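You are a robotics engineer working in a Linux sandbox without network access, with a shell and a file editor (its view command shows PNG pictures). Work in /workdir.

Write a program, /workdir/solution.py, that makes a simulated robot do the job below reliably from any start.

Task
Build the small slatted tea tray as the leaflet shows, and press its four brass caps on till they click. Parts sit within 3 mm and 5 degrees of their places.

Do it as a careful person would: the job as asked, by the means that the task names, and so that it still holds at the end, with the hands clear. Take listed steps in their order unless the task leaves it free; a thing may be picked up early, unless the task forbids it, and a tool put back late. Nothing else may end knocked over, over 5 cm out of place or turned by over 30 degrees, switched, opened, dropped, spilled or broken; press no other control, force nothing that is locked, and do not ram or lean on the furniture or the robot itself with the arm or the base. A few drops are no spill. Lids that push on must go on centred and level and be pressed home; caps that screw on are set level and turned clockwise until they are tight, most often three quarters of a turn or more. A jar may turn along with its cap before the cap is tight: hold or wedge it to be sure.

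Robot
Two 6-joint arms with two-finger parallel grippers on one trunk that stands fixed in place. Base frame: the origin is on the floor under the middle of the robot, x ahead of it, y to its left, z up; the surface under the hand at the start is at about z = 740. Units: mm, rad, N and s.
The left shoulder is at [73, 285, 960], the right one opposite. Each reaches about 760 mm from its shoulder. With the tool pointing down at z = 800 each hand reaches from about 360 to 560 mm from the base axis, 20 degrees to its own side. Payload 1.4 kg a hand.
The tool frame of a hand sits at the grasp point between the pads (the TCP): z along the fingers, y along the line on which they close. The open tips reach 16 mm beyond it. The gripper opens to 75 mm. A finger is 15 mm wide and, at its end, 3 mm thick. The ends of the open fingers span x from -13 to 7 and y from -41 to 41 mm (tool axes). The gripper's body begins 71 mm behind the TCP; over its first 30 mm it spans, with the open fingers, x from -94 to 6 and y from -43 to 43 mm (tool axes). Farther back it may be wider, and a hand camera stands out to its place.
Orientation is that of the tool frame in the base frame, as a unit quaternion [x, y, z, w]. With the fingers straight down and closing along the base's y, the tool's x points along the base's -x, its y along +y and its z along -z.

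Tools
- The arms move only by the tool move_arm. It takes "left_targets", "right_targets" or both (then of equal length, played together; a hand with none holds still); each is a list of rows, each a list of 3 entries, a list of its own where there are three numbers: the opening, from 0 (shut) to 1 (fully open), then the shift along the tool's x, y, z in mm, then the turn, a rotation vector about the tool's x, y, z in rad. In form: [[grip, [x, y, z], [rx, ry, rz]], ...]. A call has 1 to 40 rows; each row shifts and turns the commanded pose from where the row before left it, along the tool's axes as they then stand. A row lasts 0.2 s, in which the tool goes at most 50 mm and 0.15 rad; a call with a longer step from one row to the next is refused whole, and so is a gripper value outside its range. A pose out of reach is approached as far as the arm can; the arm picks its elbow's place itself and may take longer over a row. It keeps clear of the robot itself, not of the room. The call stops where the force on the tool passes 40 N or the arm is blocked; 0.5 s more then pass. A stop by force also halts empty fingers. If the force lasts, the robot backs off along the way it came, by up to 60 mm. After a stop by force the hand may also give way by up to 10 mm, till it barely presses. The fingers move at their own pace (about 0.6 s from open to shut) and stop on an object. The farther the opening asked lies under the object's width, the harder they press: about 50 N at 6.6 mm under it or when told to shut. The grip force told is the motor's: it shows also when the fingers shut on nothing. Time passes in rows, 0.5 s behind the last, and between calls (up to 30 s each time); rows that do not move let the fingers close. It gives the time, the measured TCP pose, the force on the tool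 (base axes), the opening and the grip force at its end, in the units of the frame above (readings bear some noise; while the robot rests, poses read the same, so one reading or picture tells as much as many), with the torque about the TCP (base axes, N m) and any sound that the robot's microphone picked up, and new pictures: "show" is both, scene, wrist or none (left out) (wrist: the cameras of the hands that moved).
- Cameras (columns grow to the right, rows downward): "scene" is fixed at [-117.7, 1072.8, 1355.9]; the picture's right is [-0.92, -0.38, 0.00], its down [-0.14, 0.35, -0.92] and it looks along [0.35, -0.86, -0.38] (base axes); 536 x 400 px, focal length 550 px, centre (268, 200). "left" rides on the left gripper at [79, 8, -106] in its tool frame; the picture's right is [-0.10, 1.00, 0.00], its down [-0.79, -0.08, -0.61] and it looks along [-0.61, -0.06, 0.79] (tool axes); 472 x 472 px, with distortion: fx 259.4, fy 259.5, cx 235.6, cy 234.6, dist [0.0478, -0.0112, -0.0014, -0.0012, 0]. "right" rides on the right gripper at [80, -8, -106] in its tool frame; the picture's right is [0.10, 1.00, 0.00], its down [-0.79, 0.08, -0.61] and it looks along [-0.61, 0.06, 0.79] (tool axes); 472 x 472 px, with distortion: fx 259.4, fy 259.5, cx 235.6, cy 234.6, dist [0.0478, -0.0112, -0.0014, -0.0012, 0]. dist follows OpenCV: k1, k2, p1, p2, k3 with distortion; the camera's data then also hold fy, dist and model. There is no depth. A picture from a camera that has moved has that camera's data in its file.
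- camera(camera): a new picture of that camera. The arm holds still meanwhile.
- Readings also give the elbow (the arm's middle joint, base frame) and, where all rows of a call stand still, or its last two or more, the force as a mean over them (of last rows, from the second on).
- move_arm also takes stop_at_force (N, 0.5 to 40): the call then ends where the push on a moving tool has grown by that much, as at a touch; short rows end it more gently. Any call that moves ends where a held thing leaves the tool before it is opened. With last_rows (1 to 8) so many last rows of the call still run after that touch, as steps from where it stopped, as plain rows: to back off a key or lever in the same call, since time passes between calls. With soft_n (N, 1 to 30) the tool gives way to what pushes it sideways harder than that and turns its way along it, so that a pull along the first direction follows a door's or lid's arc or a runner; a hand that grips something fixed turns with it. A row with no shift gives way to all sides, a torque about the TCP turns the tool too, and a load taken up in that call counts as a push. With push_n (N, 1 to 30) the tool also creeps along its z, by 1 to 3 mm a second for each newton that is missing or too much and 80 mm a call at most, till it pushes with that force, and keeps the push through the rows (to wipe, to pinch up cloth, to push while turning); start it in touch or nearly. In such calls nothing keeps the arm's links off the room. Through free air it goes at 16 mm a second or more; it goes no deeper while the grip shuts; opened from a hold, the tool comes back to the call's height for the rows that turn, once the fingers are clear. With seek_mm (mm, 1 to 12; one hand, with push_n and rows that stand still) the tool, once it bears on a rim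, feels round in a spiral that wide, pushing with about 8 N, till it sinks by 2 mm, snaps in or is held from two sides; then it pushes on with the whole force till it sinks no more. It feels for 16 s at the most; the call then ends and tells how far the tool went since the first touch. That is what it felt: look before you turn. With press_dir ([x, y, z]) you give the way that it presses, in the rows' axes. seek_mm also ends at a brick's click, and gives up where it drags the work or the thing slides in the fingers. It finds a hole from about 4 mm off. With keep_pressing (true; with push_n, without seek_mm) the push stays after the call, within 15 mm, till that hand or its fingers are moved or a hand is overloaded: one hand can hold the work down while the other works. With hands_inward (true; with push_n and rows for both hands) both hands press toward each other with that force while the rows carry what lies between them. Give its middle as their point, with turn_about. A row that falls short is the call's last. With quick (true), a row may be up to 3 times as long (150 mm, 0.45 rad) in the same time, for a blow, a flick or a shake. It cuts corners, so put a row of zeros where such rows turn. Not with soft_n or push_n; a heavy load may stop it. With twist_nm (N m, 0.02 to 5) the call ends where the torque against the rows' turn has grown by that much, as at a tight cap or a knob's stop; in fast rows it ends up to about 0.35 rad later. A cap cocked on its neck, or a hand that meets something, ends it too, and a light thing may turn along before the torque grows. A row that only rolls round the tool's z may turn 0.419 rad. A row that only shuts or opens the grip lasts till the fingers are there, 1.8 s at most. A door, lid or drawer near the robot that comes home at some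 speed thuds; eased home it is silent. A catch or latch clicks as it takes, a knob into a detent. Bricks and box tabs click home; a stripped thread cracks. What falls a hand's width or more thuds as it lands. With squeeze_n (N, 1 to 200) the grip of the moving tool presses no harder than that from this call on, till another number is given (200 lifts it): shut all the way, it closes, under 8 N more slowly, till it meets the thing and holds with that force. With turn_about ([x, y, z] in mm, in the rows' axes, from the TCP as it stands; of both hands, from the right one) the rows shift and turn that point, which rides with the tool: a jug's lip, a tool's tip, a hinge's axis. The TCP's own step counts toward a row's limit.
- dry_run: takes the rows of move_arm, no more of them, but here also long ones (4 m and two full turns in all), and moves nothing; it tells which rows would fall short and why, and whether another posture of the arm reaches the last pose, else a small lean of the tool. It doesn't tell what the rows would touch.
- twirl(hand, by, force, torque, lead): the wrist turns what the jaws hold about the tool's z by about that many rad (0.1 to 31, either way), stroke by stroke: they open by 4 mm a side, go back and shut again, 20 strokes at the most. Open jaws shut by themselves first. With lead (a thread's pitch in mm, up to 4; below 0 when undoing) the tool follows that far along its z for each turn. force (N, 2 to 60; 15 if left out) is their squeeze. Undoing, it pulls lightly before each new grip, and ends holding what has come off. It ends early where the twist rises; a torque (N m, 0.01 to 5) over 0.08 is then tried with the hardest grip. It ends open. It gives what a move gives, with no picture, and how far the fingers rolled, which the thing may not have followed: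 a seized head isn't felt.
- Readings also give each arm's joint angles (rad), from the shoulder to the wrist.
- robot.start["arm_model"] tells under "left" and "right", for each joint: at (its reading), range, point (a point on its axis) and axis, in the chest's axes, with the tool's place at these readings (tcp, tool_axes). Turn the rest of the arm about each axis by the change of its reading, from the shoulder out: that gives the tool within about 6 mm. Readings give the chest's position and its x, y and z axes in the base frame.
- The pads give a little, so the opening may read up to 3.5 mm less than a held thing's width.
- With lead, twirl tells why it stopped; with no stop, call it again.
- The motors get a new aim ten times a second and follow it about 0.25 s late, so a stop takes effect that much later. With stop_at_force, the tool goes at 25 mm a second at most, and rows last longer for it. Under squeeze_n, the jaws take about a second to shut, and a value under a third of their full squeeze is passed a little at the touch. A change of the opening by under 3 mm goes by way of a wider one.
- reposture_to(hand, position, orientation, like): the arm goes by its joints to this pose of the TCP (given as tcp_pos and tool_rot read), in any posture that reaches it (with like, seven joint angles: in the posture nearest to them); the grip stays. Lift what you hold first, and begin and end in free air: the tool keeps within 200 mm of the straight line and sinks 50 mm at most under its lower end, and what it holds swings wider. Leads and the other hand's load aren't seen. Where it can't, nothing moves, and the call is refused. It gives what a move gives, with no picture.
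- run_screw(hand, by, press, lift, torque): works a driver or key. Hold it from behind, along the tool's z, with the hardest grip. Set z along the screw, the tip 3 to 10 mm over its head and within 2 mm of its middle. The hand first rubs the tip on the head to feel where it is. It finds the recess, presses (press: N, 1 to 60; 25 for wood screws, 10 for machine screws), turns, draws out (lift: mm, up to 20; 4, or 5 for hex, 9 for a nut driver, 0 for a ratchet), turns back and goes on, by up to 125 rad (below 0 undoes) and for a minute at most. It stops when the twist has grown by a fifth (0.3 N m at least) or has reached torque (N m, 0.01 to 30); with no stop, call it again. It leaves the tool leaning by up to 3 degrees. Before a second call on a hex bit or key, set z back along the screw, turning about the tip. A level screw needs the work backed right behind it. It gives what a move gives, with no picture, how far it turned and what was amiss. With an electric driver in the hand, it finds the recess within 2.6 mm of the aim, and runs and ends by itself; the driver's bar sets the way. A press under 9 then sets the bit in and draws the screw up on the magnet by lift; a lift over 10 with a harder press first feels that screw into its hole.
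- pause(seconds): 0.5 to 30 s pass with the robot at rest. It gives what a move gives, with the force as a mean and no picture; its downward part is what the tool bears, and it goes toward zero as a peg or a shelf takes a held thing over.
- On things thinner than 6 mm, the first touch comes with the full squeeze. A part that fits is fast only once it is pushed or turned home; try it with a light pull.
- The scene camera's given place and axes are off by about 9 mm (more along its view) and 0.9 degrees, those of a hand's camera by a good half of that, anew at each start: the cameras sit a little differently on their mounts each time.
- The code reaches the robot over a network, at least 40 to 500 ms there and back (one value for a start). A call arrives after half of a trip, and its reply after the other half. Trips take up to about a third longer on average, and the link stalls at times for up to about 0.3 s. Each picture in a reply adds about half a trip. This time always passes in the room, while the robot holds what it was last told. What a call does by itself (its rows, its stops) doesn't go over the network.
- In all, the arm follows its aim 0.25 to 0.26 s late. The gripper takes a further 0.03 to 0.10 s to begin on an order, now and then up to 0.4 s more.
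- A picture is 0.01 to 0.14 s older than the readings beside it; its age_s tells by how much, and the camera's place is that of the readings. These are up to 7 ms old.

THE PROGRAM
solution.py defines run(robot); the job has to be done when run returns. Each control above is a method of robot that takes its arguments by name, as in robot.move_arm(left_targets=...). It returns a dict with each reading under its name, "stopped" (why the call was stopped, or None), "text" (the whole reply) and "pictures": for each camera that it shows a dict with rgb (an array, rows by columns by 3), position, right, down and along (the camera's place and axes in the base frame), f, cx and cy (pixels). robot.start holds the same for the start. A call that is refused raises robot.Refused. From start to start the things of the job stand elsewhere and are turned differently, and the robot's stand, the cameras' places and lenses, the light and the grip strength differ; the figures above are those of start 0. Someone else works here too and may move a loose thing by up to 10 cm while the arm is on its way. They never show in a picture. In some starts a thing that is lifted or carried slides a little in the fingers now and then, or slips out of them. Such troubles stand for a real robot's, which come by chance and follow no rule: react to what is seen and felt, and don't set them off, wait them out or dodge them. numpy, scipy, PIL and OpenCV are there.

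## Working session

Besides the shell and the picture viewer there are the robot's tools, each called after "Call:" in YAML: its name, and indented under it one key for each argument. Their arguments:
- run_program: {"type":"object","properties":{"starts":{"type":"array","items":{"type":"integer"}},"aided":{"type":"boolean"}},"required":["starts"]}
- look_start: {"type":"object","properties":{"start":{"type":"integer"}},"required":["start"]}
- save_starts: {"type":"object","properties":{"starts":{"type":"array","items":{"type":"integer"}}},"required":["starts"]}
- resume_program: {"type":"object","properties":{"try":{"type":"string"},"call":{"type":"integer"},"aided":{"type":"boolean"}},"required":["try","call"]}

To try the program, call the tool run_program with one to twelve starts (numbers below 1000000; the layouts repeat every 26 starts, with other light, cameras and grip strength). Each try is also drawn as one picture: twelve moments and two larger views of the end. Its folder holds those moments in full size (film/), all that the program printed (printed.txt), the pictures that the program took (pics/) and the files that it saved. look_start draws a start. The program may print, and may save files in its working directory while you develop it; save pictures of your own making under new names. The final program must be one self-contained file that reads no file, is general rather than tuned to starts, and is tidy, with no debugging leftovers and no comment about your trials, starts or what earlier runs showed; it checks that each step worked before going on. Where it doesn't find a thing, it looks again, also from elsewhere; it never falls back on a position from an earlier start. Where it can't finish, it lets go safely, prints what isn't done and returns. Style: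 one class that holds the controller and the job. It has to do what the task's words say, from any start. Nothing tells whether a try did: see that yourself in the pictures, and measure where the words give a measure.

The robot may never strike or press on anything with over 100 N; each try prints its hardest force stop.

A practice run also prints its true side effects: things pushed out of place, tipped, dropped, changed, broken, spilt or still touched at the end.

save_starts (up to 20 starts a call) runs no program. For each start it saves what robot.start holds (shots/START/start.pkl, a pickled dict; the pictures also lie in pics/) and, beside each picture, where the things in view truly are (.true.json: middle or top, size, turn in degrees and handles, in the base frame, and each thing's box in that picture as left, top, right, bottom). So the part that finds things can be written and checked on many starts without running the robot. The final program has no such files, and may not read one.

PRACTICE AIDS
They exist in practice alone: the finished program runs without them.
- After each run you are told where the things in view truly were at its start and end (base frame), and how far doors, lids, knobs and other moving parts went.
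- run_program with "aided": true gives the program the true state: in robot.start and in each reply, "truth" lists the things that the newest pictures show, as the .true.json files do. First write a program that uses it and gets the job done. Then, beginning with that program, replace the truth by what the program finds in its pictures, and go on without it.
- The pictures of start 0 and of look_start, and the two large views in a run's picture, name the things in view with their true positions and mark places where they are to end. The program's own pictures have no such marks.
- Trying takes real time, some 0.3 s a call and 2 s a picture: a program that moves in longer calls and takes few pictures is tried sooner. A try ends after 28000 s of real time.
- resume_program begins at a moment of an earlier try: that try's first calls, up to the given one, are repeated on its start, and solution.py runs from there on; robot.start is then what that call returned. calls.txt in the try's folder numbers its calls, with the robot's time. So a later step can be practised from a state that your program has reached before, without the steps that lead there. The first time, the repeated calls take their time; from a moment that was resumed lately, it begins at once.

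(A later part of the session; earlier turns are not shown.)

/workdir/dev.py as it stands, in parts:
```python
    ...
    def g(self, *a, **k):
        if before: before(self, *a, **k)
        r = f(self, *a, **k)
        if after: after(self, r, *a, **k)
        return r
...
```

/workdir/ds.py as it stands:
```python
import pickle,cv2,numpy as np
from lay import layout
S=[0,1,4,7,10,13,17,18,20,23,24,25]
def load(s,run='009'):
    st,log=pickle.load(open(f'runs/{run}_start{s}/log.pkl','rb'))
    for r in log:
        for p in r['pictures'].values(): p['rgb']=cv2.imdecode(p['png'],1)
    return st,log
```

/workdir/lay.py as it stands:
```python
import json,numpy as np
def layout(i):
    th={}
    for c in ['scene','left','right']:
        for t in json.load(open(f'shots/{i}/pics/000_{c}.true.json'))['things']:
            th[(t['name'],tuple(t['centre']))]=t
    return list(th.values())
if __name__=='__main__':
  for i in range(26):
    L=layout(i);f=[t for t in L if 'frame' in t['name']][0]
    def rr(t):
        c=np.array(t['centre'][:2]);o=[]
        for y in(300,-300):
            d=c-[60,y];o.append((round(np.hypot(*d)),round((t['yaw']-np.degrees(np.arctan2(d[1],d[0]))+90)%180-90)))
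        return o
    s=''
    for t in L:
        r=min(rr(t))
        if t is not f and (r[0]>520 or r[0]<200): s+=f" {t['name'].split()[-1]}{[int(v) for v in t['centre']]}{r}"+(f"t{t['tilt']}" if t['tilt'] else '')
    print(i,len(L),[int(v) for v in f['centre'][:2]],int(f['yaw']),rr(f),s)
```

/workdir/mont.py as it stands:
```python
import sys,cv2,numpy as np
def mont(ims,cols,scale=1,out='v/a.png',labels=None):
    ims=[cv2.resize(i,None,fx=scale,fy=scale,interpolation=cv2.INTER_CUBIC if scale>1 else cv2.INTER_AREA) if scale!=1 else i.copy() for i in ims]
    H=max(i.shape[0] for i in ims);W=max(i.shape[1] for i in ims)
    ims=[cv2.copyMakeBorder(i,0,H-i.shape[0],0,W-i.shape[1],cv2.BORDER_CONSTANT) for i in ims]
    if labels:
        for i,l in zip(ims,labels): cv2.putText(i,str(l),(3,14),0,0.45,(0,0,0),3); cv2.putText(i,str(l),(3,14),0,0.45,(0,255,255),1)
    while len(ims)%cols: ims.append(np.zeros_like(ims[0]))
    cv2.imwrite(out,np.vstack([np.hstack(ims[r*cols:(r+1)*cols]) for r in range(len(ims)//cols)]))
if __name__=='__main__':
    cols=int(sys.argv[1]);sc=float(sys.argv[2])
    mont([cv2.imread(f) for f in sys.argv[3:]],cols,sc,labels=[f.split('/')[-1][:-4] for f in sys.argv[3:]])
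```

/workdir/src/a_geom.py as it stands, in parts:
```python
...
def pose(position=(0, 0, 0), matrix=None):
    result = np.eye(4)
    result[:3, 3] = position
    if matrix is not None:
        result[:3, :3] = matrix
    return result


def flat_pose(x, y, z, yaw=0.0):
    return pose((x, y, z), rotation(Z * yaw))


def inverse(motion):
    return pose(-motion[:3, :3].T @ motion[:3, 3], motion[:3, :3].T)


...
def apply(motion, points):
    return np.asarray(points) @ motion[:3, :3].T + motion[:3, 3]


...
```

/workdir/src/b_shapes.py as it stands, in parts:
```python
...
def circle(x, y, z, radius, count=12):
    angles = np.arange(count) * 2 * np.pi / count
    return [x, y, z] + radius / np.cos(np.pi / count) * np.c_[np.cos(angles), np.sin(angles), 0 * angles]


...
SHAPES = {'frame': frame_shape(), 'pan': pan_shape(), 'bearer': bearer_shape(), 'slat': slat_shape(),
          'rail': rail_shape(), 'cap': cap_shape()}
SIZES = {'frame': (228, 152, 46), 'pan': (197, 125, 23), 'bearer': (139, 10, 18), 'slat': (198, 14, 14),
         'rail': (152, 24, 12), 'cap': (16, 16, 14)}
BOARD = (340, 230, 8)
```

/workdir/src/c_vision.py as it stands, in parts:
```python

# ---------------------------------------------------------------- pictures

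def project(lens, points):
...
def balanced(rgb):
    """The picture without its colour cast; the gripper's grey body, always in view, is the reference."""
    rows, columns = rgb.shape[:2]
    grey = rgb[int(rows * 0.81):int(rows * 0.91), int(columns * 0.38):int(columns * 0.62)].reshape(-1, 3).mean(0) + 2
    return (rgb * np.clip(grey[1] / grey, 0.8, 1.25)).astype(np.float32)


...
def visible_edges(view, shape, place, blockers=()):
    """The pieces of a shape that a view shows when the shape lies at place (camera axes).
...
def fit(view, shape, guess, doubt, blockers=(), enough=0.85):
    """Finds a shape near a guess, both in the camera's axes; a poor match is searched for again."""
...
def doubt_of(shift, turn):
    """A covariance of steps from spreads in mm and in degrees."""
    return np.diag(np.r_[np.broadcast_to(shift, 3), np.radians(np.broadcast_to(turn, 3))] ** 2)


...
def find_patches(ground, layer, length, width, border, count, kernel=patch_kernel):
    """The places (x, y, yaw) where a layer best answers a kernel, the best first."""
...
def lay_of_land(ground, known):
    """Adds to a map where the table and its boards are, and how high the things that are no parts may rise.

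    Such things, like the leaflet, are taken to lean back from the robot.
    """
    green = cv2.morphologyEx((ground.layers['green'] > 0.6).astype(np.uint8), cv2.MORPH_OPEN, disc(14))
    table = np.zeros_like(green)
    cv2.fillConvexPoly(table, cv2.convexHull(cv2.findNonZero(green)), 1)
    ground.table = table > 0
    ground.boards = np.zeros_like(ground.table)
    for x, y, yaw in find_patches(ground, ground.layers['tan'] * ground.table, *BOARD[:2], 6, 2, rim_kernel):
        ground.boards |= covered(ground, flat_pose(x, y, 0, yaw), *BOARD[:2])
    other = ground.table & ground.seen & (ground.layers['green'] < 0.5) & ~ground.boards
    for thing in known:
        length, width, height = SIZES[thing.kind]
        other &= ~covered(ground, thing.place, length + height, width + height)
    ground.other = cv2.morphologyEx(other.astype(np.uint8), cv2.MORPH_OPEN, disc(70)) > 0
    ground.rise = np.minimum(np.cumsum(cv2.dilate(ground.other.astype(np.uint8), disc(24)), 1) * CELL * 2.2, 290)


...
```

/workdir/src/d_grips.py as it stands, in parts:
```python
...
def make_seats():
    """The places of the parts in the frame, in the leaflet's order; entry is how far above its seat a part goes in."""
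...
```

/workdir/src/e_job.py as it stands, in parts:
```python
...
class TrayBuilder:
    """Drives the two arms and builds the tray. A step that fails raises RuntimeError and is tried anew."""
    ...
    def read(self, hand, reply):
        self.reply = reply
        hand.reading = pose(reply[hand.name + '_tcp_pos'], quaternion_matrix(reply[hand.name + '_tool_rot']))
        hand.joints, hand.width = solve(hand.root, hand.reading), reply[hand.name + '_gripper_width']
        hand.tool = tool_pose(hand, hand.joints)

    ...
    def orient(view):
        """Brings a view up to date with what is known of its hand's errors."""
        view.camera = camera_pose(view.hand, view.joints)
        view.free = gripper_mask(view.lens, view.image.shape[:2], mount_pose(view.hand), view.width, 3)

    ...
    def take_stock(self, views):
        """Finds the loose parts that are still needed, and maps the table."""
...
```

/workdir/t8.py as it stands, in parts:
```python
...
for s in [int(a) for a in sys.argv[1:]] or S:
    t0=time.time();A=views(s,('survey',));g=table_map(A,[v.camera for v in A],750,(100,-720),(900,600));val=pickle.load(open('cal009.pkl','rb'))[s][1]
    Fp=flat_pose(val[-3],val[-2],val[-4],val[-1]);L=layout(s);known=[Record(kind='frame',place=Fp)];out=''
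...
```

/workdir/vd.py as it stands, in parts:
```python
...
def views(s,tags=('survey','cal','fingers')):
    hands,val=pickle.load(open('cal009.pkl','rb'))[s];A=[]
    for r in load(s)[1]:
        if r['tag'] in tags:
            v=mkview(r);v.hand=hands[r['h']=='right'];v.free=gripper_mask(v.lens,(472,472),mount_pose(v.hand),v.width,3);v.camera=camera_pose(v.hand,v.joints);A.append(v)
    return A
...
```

Call:
run_program:
  starts: [2,5]
  aided: true

```text
start 2: the program ran to its end; ended at 169 s after 49 calls; force stops 0; side effects: none; picture: runs/011_start2/film.png
truly, at the start (base frame, mm): tea tray frame middle [455.0, 8.0, 773.0], turned -82.0 degrees; small drip pan middle [539.0, -333.0, 759.0], turned -149.0 degrees; tray slat middle [265.0, 270.0, 755.0], turned -90.0 degrees; tray slat middle [308.0, 270.0, 755.0], turned -90.0 degrees; tray slat middle [351.0, 270.0, 755.0], turned -90.0 degrees; tray slat middle [394.0, 270.0, 755.0], turned -90.0 degrees; tray slat middle [437.0, 270.0, 755.0], turned -90.0 degrees; tray slat middle [480.0, 270.0, 755.0], turned -90.0 degrees; notched bearer middle [523.0, 270.0, 757.0], turned -90.0 degrees; end rail middle [408.0, -168.0, 754.0], turned 161.0 degrees; notched bearer middle [626.0, 304.0, 754.0], turned 29.0 degrees; end rail middle [308.0, -302.0, 754.0], turned -92.0 degrees; brass cap middle [374.0, -356.0, 755.0], turned 31.0 degrees; brass cap middle [258.0, -284.0, 755.0], turned 92.0 degrees; brass cap middle [257.0, -24.0, 747.0], turned 116.0 degrees; brass cap middle [276.0, -76.0, 747.0], turned -14.0 degrees
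truly, at the end (base frame, mm): tea tray frame middle [455.0, 8.0, 773.0], turned -82.0 degrees; small drip pan middle [539.0, -333.0, 759.0], turned -149.0 degrees; tray slat middle [265.0, 270.0, 755.0], turned -90.0 degrees; tray slat middle [308.0, 270.0, 755.0], turned -90.0 degrees; tray slat middle [351.0, 270.0, 755.0], turned -90.0 degrees; tray slat middle [394.0, 270.0, 755.0], turned -90.0 degrees; tray slat middle [437.0, 270.0, 755.0], turned -90.0 degrees; tray slat middle [480.0, 270.0, 755.0], turned -90.0 degrees; notched bearer middle [523.0, 270.0, 757.0], turned -90.0 degrees; end rail middle [408.0, -168.0, 754.0], turned 161.0 degrees; notched bearer middle [626.0, 304.0, 754.0], turned 29.0 degrees; end rail middle [308.0, -302.0, 754.0], turned -92.0 degrees; brass cap middle [374.0, -356.0, 755.0], turned 31.0 degrees; brass cap middle [258.0, -284.0, 755.0], turned 92.0 degrees; brass cap middle [257.0, -24.0, 747.0], turned 116.0 degrees; brass cap middle [276.0, -76.0, 747.0], turned -14.0 degrees
~~~^^^^^
  File "solution.py", line 1291, in build
    self.pick(plan)
    ~~~~~~~~~^^^^^^
  File "solution.py", line 1349, in g
    r = f(self, *a, **k)
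  File "solution.py", line 1203, in pick
    raise RuntimeError(f'the {part.kind} is not where it was')
RuntimeError: the pan is not where it was

filled --------------- 168.3 49

start 5: the program ran to its end; ended at 182 s after 60 calls; force stops 0; side effects: tt pan is still touched; picture: runs/011_start5/film.png
truly, at the start (base frame, mm): tea tray frame middle [392.0, 1.0, 773.0], turned 176.0 degrees; small drip pan middle [484.0, -387.0, 759.0], turned 61.0 degrees; tray slat middle [215.0, 220.0, 755.0], turned -90.0 degrees; tray slat middle [258.0, 220.0, 755.0], turned -90.0 degrees; tray slat middle [331.0, 250.0, 755.0], turned 87.0 degrees; tray slat middle [387.0, 220.0, 755.0], turned -90.0 degrees; tray slat middle [438.0, 292.0, 755.0], turned -87.0 degrees; notched bearer middle [479.0, 228.0, 757.0], turned 92.0 degrees; end rail middle [239.0, -509.0, 746.0], turned 160.0 degrees; notched bearer middle [525.0, 292.0, 757.0], turned -73.0 degrees; end rail middle [227.0, -370.0, 754.0], turned 179.0 degrees; brass cap middle [358.0, -212.0, 755.0], turned 55.0 degrees; brass cap middle [437.0, -110.0, 747.0], turned 77.0 degrees; brass cap middle [449.0, -170.0, 747.0], turned 115.0 degrees; brass cap middle [211.0, -143.0, 747.0], turned -108.0 degrees; slat board middle [365.0, 220.0, 744.0], turned -90.0 degrees
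truly, at the end (base frame, mm): tea tray frame middle [392.0, 1.0, 773.0], turned 176.0 degrees; small drip pan middle [391.0, 2.0, 837.0], turned -4.0 degrees; tray slat middle [215.0, 220.0, 755.0], turned -90.0 degrees; tray slat middle [258.0, 220.0, 755.0], turned -90.0 degrees; tray slat middle [331.0, 250.0, 755.0], turned 87.0 degrees; tray slat middle [387.0, 220.0, 755.0], turned -90.0 degrees; tray slat middle [438.0, 292.0, 755.0], turned -87.0 degrees; notched bearer middle [479.0, 228.0, 757.0], turned 92.0 degrees; end rail middle [239.0, -509.0, 746.0], turned 160.0 degrees; notched bearer middle [525.0, 292.0, 757.0], turned -73.0 degrees; end rail middle [227.0, -370.0, 754.0], turned 180.0 degrees; brass cap middle [437.0, -110.0, 747.0], turned 77.0 degrees; brass cap middle [449.0, -170.0, 747.0], turned 115.0 degrees; brass cap middle [211.0, -143.0, 747.0], turned -108.0 degrees; slat board middle [365.0, 220.0, 744.0], turned -90.0 degrees; tea tray leaflet middle [683.0, -42.0, 873.0], turned -88.0 degrees
on.py", line 1349, in g
    r = f(self, *a, **k)
  File "solution.py", line 1256, in insert
    self.observe_frame(view)
    ~~~~~~~~~~~~~~~~~~^^^^^^
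  File "solution.py", line 1239, in observe_frame
    raise RuntimeError('the frame is not where it was')
RuntimeError: the frame is not where it was

filled --------------- 181.9 60
```

```bash
cd /workdir && cat runs/011_start2/log.txt | head -20 | cut -c1-330; cat runs/011_start5/log.txt | head -40 | cut -c1-250; python3 mont.py 3 0.65 runs/011_start2/v*.jpg runs/011_start5/v*.jpg
```

```text
[48 154s] stock pan[544, -337, 747]:1.78 slat[309, 275, 746]:2.14 slat[353, 275, 746]:2.08 slat[438, 274, 747]:2.06 slat[266, 275, 746]:1.91 slat[396, 274, 744]:1.83 rail[520, 33, 742]:1.74 bearer[627, 307, 743]:1.72 slat[487, 276, 749]:1.58 bearer[521, 522, 743]:1.49 cap[257, -22, 741]:1.07 cap[278, -73, 741]:0.89
[48 154s] frame [456.2  10.  740. ] 98.39185840930328
[48 154s] PICK pan left cost inf at [ 543.9 -337.4  746.8] tool [ 5.3  0.  24.2] z [-36.   0.] spot None
[49 168s]     play 23 z 701.0 off [-1.4 -1.   1. ] q [-62.6   9.4 -13.9   1.6  49.9   6.9] F [ 0.  0. -2.] w 26.3
[49 168s]   v39 pan sup 0.00 col 0.00 n 0 moved [ 0.1 -0.1  0.1] [0. 0. 0.] sd [5. 4. 3.] BAD
[49 168s] Traceback (most recent call last):
  File "solution.py", line 1385, in run
    OPTS.get('main', TrayBuilder.build)(job)
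    ~~~~~~~~~~~~~~~~~~~~~~~~~~~~~~~~~~~^^^^^
  File "solution.py", line 1291, in build
    self.pick(plan)
    ~~~~~~~~~^^^^^^
  File "solution.py", line 1349, in g
    r = f(self, *a, **k)
  File "solution.py", line 1203, in pick
    raise RuntimeError(f'the {part.kind} is not where it was')
RuntimeError: the pan is not where it was

[48 145s] stock pan[487, -391, 744]:1.72 slat[257, 222, 746]:2.13 slat[330, 253, 746]:2.13 rail[241, -514, 740]:2.04 slat[386, 222, 747]:1.95 slat[440, 295, 748]:1.89 slat[170, 246, 740]:1.89 slat[215, 224, 746]:1.84 bearer[527, 295, 749]:1.81 rail[2
[48 145s] frame [392.5   2.6 740.6] 176.50278332806116
[48 145s] PICK pan right cost 0.0 at [ 487.1 -391.4  743.5] tool [ 0.   0.  24.3] z [0. 0.] spot None
[49 159s]     play 22 z 211.3 off [-1.8 -1.   0.2] q [ 1.1 -1.9  2.3  6.   0.2 -1.4] F [ 0. -0.  0.] w 0.0
[50 164s]     play 19 z 92.8 off [-2.4  1.3  1.1] q [  2.8 -10.6  15.1  -2.1  -1.4   1. ] F [-2.  0.  1.] w 25.7
[50 164s]   v39 pan sup 0.86 col 0.99 n 97 moved [-0.8  3.1  6.4] [-0.2 -0.   0.1] sd [0.1 0.1 0.2] 
[51 166s]     play 6 z 56.3 off [-2.5 -1.   2.1] q [-0.4 -6.1  4.3  7.9 -6.6  0.3] F [0. 0. 1.] w 25.7
[52 168s]     play 7 z 56.3 off [-0.1  0.6  0.6] q [ 0.1 -6.3  8.5 -6.1  3.3  2.7] F [ 0. -0.  1.] w 25.7
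[53 168s]     play 1 z 56.3 off [-0.2  0.7  0.6] q [ 0.4 -7.1  9.9 -6.8  3.2  4.1] F [-0. -1.  2.] w 25.7
[53 168s]   v40 pan sup 0.70 col 0.99 n 91 moved [0.5 0.1 0.1] [-0.9 -0.2  0.1] sd [0.1 0.1 0.1] 
[54 170s]     play 6 z 54.4 off [1.5 1.  0.6] q [ 3.2 -3.6  3.8 -7.7 -1.4  1.1] F [-0. -0.  2.] w 25.7
[55 172s]     play 6 z 54.4 off [-0.3 -1.   0.1] q [-3.5  2.9 -6.1  6.4  3.  -1.9] F [-1.  0.  1.] w 25.7
[56 174s]     play 6 z 54.4 off [ 0.7 -0.1  0.9] q [-0.5 -1.7 -1.  -0.9  0.6 -3.3] F [ 1. -1.  1.] w 25.7
[57 175s]     play 3 z 34.4 off [-0.8  0.7 -0.2] q [ 1.4 -2.   4.7 -1.8 -0.1 -2.5] F [0. 0. 1.] w 25.7
[58 176s]     play 1 z 34.4 off [-1.4  0.9 -1.7] q [ 1.   2.1  3.5 -0.8  1.9 -1.9] F [ 1. -1.  1.] w 11.5
[59 178s]     play 5 z 84.4 off [ 0.3  1.6 -4.5] q [  3.6   7.    5.9 -12.1  -0.1  -1.9] F [-2.  1. -3.] w 11.2
[59 178s]   v41 pan sup 0.84 col 0.99 n 60 moved [ 0.2 -0.7 -0.1] [-0.9 -0.1  0.1] sd [0.2 0.1 0.1] 
[59 178s] INSERT pan [ 0.  0. 10.]
[60 182s]     play 15 z 114.3 off [-1.  -0.2 -5.8] q [ 1.4  7.8  9.1 -8.8 -1.7 -6.6] F [-4. -2. -1.] w 11.2
[60 182s]   v42 pan sup 0.78 col 0.89 n 59 moved [ 0.1  0.1 -0. ] [-0.  0.  0.] sd [0.2 0.1 0.1] 
[60 182s]   v42 frame sup 0.00 col 0.00 n 0 moved [ 0. -0.  0.] [0. 0. 0.] sd [3. 3. 2.] BAD
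[60 182s] Traceback (most recent call last):
  File "solution.py", line 1385, in run
    OPTS.get('main', TrayBuilder.build)(job)
    ~~~~~~~~~~~~~~~~~~~~~~~~~~~~~~~~~~~^^^^^
  File "solution.py", line 1292, in build
    self.insert(plan.hand, seat)
    ~~~~~~~~~~~^^^^^^^^^^^^^^^^^
  File "solution.py", line 1349, in g
    r = f(self, *a, **k)
  File "solution.py", line 1256, in insert
    self.observe_frame(view)
    ~~~~~~~~~~~~~~~~~~^^^^^^
  File "solution.py", line 1239, in observe_frame
    raise RuntimeError('the frame is not where it was')
RuntimeError: the frame is not where it was
```

View /workdir/v/a.png

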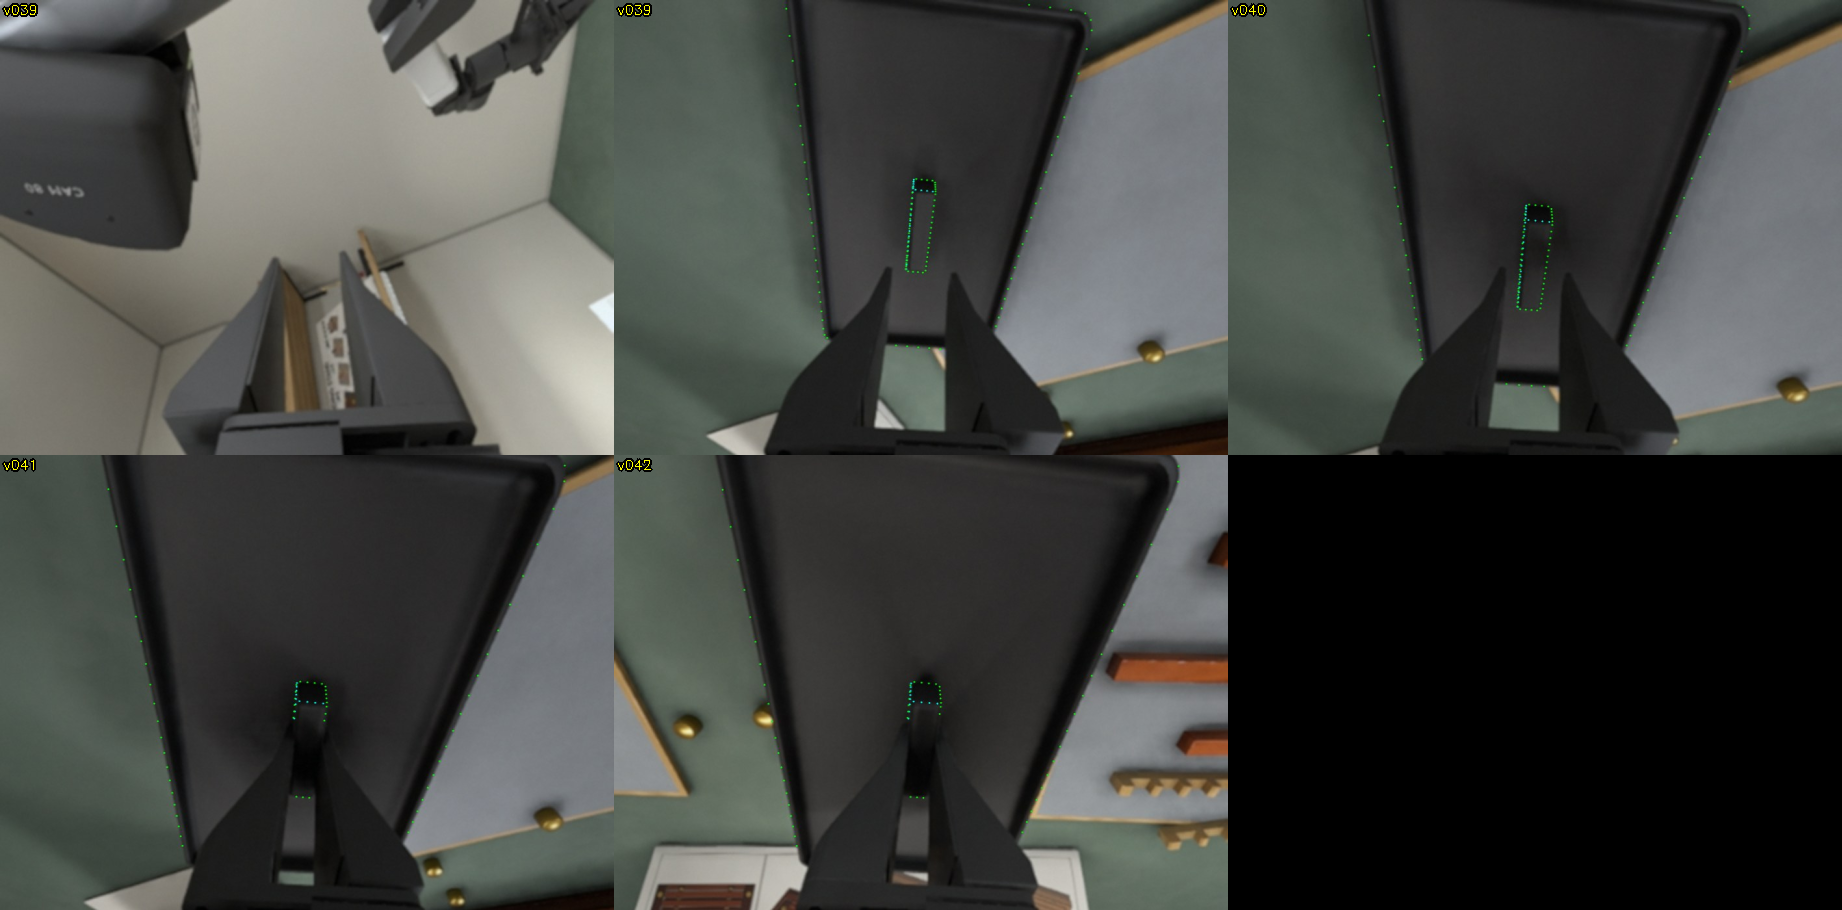

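```bash
cd /workdir && cat > off.py <<'E'
# offline helpers: exec this, then job,V=reload('011_start2')
import glob,pickle,time,sys
for f in sorted(glob.glob('src/[a-e]_*.py')): exec(open(f).read())
from mont import mont
from lay import layout
np.set_printoptions(precision=2,suppress=True,linewidth=190)
def blank(hands):
    j=TrayBuilder.__new__(TrayBuilder);j.random=np.random.default_rng(0);j.hands=hands;j.seats=make_seats();j.parts=[];j.heights=None
    for h in hands: h.held=None
    return j
def reload(run):
    d=pickle.load(open(f'runs/{run}/views.pkl','rb'));j=blank(d['hands']);V={}
    for r in d['views']:
        v=Record(hand=j.hands[r.hand],lens=r.lens,rgb=cv2.imdecode(r.png,1),layers={},joints=r.joints,width=r.width,n=r.n,truth=r.truth,call=r.call);v.image=balanced(v.rgb);j.orient(v);V[r.n]=v
    j.fits=d['fits'];j.d=d
    return j,V
def truepose(t): return flat_pose(*t['centre'],np.radians(t['yaw']))@pose((0,0,-t['size'][2]/2))
def trueframe(s): return Record(kind='frame',place=truepose([t for t in layout(s%26) if 'frame' in t['name']][0]))
def landpic(g):
    im=np.stack([g.boards*120+g.table*60,g.layers['green']*120+g.layers['tan']*255,np.minimum(g.rise,200)+g.layers['red']*200+g.other*50],-1)
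    return np.ascontiguousarray(np.clip(im,0,255).astype(np.uint8).transpose(1,0,2)[::-1,::-1])
def overlay(v,items,S=2,gain=1):
    im=cv2.resize((255*np.clip(v.image[...,::-1]/255,0,1)**(1/gain)).astype(np.uint8),None,fx=S,fy=S,interpolation=cv2.INTER_CUBIC)
    for it in items:
        e=visible_edges(v,*it)
        for u,o in zip(e.pixels,e.outline): cv2.circle(im,tuple(((u+.5)*S*16-8).astype(int)),12,(0,255,0) if o else (255,255,0),-1,cv2.LINE_AA,4)
    return im
def rectify(v,T,o,ex,ey,w,h,s=6,grid=5,gain=1):
    gx,gy=np.meshgrid((np.arange(int(w*s))+.5)/s,(np.arange(int(h*s))+.5)/s)
    P=np.array(o,float)+gx[...,None]*np.array(ex)+gy[...,None]*np.array(ey)
    u=project(v.lens,apply(T,P)).astype(np.float32)
    im=cv2.remap(v.image[...,::-1].copy(),u[...,0],u[...,1],cv2.INTER_CUBIC)
    im=(255*np.clip(im/255.,0,1)**(1/gain)).astype(np.uint8)
    if grid:
        for x in np.arange(0,w,grid):
            for y in np.arange(0,h,grid): cv2.circle(im,(int(x*s),int(y*s)),1,(0,255,0),-1)
    return im
E
cat > t10.py <<'E'
exec(open('off.py').read())
ims=[]
for s in(2,5):
    j,V=reload(f'011_start{s}');j.frame=trueframe(s)
    j.take_stock([v for n,v in V.items() if n<=38 and v.width<5]);ims.append(landpic(j.ground))
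    ims.append(V[16].rgb[...,::-1].copy())
mont(ims,2,.9)
E
python3 t10.py
```

```text
(no output)
```

View /workdir/v/a.png

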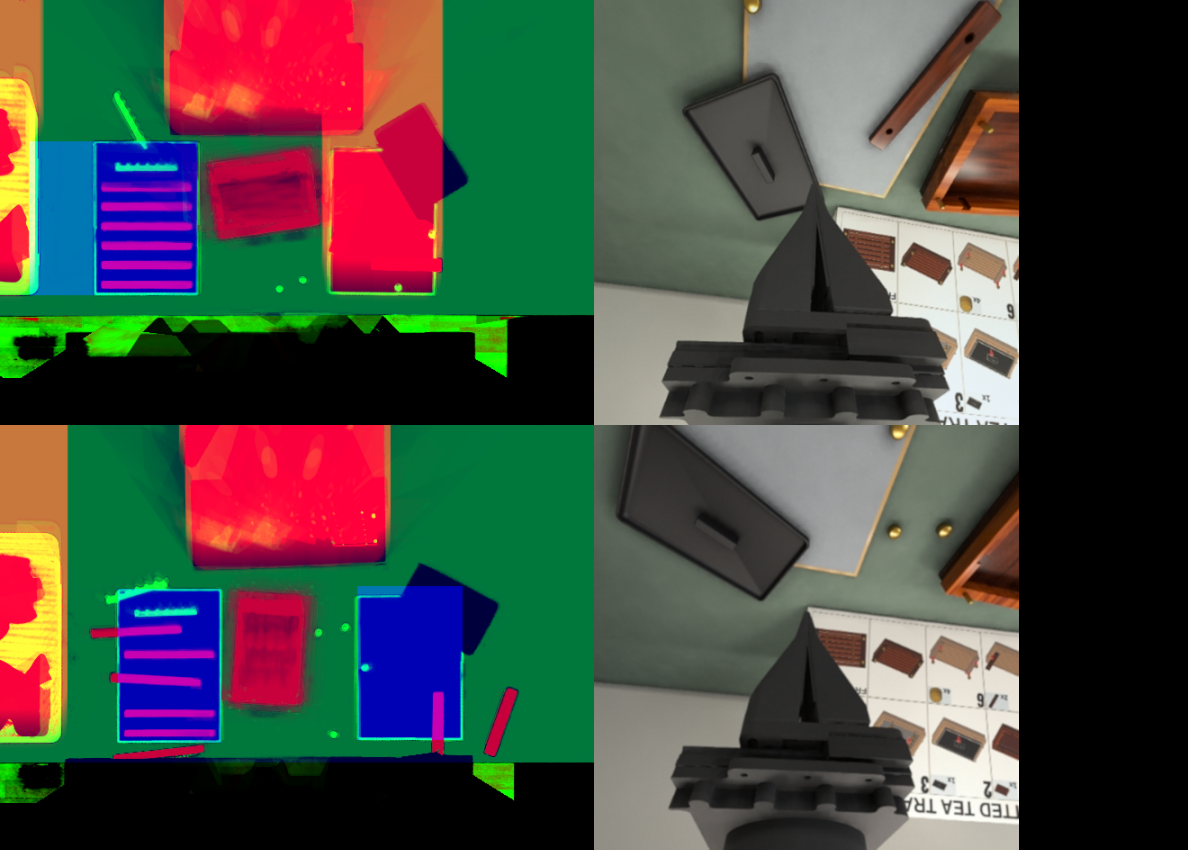

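```bash
cd /workdir && python3 - <<'E'
from lay import layout
print({(t['name'],tuple(t['size']),t['yaw']) for i in range(26) for t in layout(i) if 'board' in t['name']})
E
grep -h -o '"name": "pan board"[^}]*' -r runs/*/pics/*.true.json shots/*/pics/*.true.json 2>/dev/null | head -3
python3 - <<'E'
import os;os.chdir('/workdir')
s=open('src/c_vision.py').read()
s=s.replace("""    for x, y, yaw in find_patches(ground, ground.layers['tan'] * ground.table, *BOARD[:2], 6, 2, rim_kernel):
""","""    borders = (ground.layers['tan'] + 0.6 * ground.layers['green']) * ground.table
    for x, y, yaw in find_patches(ground, borders, *BOARD[:2], 6, 2, rim_kernel):
""")
open('src/c_vision.py','w').write(s)
E
cat > t11.py <<'E'
exec(open('off.py').read())
import ds
def old(s):
    hands,val=pickle.load(open('cal009.pkl','rb'))[s];j=blank(hands);V=[]
    for r in ds.load(s)[1]:
        if r['tag'] in('survey','cal'):
            h=hands[r['h']=='right'];p=r['pictures'][r['h']]
            v=Record(hand=h,lens=Record(fx=p['f'],fy=p['fy'],cx=p['cx'],cy=p['cy'],dist=np.array(p['dist'],float)),rgb=p['rgb'],image=balanced(p['rgb']),layers={},joints=r['q'],width=r[r['h']+'_gripper_width']);j.orient(v);V.append(v)
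    j.frame=Record(kind='frame',place=flat_pose(val[-3],val[-2],val[-4],val[-1]));return j,V
def report(j,s):
    L=[t for t in layout(s%26) if t['name'].split()[-1] in SIZES and 'frame' not in t['name']];bad=[];sc={}
    for p in j.parts:
        c=apply(p.place,Z*SIZES[p.kind][2]/2);m=[t for t in L if p.kind in t['name'] and np.linalg.norm(c-t['centre'])<14]
        if m: L.remove(m[0]);sc[p.kind]=min(sc.get(p.kind,9),round(float(p.score),2))
        else: bad.append((p.kind,c.round().tolist(),round(float(p.score),2)))
    print(s,'missed',[(t['name'],t['centre']) for t in L],'extra',bad,sc)
if __name__=='__main__':
  ims=[]
  for s in [2,5]+ds.S:
    if s in(2,5):
        j,V=reload(f'011_start{s}');j.frame=trueframe(s);V=[v for n,v in V.items() if n<=38 and v.width<5]
    else: j,V=old(s)
    j.take_stock(V);ims.append(landpic(j.ground));report(j,s)
  mont(ims,5,.5)
E
time python3 t11.py
```

```text
{('slat board', (230.0, 340.0, 8.0), -90.0), ('pan board', (230.0, 320.0, 8.0), -90.0)}
"name": "pan board", "centre": [410.0, -310.0, 744.0], "size": [230.0, 320.0, 8.0], "yaw": -90.0, "tilt": 0, "foot_top_z": [740.0, 748.0], "box": [-5, 127, 109, 297]
"name": "pan board", "centre": [410.0, -310.0, 744.0], "size": [230.0, 320.0, 8.0], "yaw": -90.0, "tilt": 0, "foot_top_z": [740.0, 748.0], "box": [14, -9, 269, 261]
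"name": "pan board", "centre": [410.0, -310.0, 744.0], "size": [230.0, 320.0, 8.0], "yaw": -90.0, "tilt": 0, "foot_top_z": [740.0, 748.0], "box": [309, 127, 395, 236]
2 missed [('notched bearer', [523.0, 270.0, 757.0])] extra [('bearer', [246.0, -210.0, 750.0], 1.22)] {'pan': 1.78, 'slat': 1.58, 'rail': 1.7, 'bearer': 1.72, 'cap': 0.89}
5 missed [] extra [('slat', [170.0, 246.0, 747.0], 1.89)] {'pan': 1.72, 'slat': 1.84, 'rail': 1.74, 'bearer': 1.63, 'cap': 1.04}
0 missed [] extra [] {'pan': 1.85, 'slat': 1.58, 'rail': 1.77, 'bearer': 1.61, 'cap': 1.03}
1 missed [] extra [] {'pan': 1.89, 'slat': 1.93, 'rail': 1.66, 'bearer': 1.69, 'cap': 1.06}
4 missed [('end rail', [481.0, -270.0, 754.0])] extra [('rail', [665.0, -69.0, 771.0], 1.87)] {'pan': 1.79, 'slat': 1.84, 'rail': 2.04, 'bearer': 1.55, 'cap': 1.11}
7 missed [] extra [] {'pan': 1.84, 'slat': 1.74, 'rail': 2.02, 'bearer': 1.54, 'cap': 1.3}
10 missed [('tray slat', [264.0, 52.0, 752.0])] extra [('slat', [268.0, 48.0, 736.0], 1.96)] {'pan': 1.82, 'slat': 1.86, 'rail': 1.79, 'bearer': 1.46, 'cap': 1.18}
13 missed [] extra [] {'pan': 1.49, 'slat': 1.81, 'rail': 1.53, 'bearer': 1.69, 'cap': 0.97}
17 missed [('small drip pan', [640.0, -260.0, 759.0])] extra [('pan', [128.0, -196.0, 756.0], 1.14)] {'slat': 1.97, 'bearer': 1.71, 'rail': 1.69, 'cap': 0.94}
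18 missed [] extra [] {'pan': 1.83, 'slat': 2.01, 'rail': 1.18, 'bearer': 1.65, 'cap': 0.92}
20 missed [('tray slat', [734.0, 388.0, 747.0]), ('notched bearer', [573.0, 320.0, 757.0])] extra [('bearer', [647.0, 597.0, 735.0], 1.53), ('slat', [582.0, 14.0, 765.0], 1.45)] {'pan': 1.86, 'slat': 2.07, 'rail': 1.76, 'bearer': 1.7, 'cap': 1.15}
23 missed [] extra [] {'pan': 1.86, 'slat': 1.99, 'rail': 1.82, 'bearer': 1.51, 'cap': 1.04}
24 missed [] extra [] {'pan': 1.79, 'slat': 1.87, 'rail': 1.97, 'bearer': 1.62, 'cap': 1.05}
25 missed [] extra [] {'pan': 1.91, 'slat': 1.55, 'rail': 1.85, 'bearer': 1.57, 'cap': 1.14}
real	2m6.395s
user	2m55.298s
sys	0m3.023s
```

View /workdir/v/a.png

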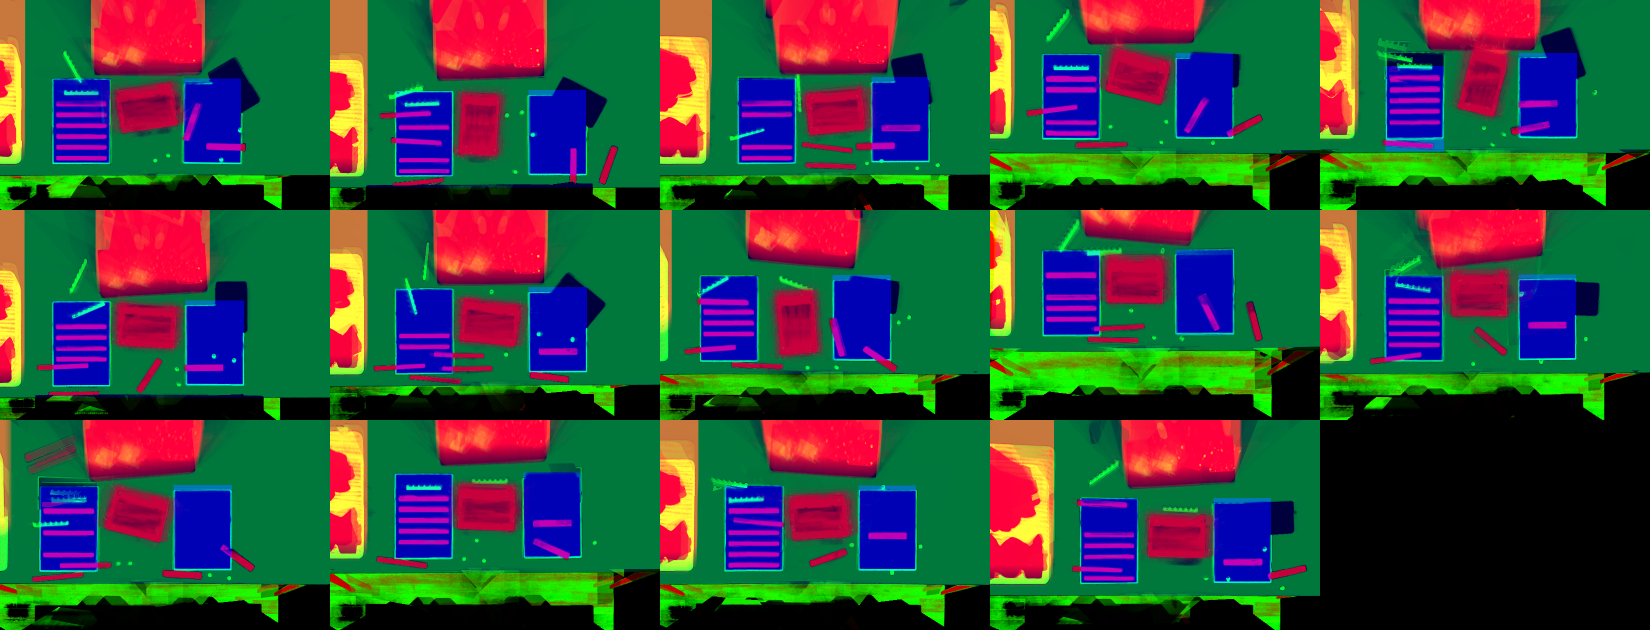

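```bash
cd /workdir && cat > t12.py <<'E'
exec(open('off.py').read())
j,V=reload('011_start5');ims=[]
for f in j.fits:
    if f.kind=='pan' and f.n in(39,41):
        v=V[f.n];ims.append(overlay(v,[(SHAPES['pan'],inverse(v.camera)@f.place)],4,1.8)[:760,500:1700])
v=V[16];p=[f for f in j.fits if f.kind=='pan'][0].place
f=fit(v,SHAPES['pan'],inverse(v.camera)@p,doubt_of(4,1));print(f.support)
ims.append(overlay(v,[(SHAPES['pan'],f.place)],5,1.8)[50:1050,50:1250])
mont(ims,2,.7)
E
python3 t12.py
```

```text
0.7653877895722373
```

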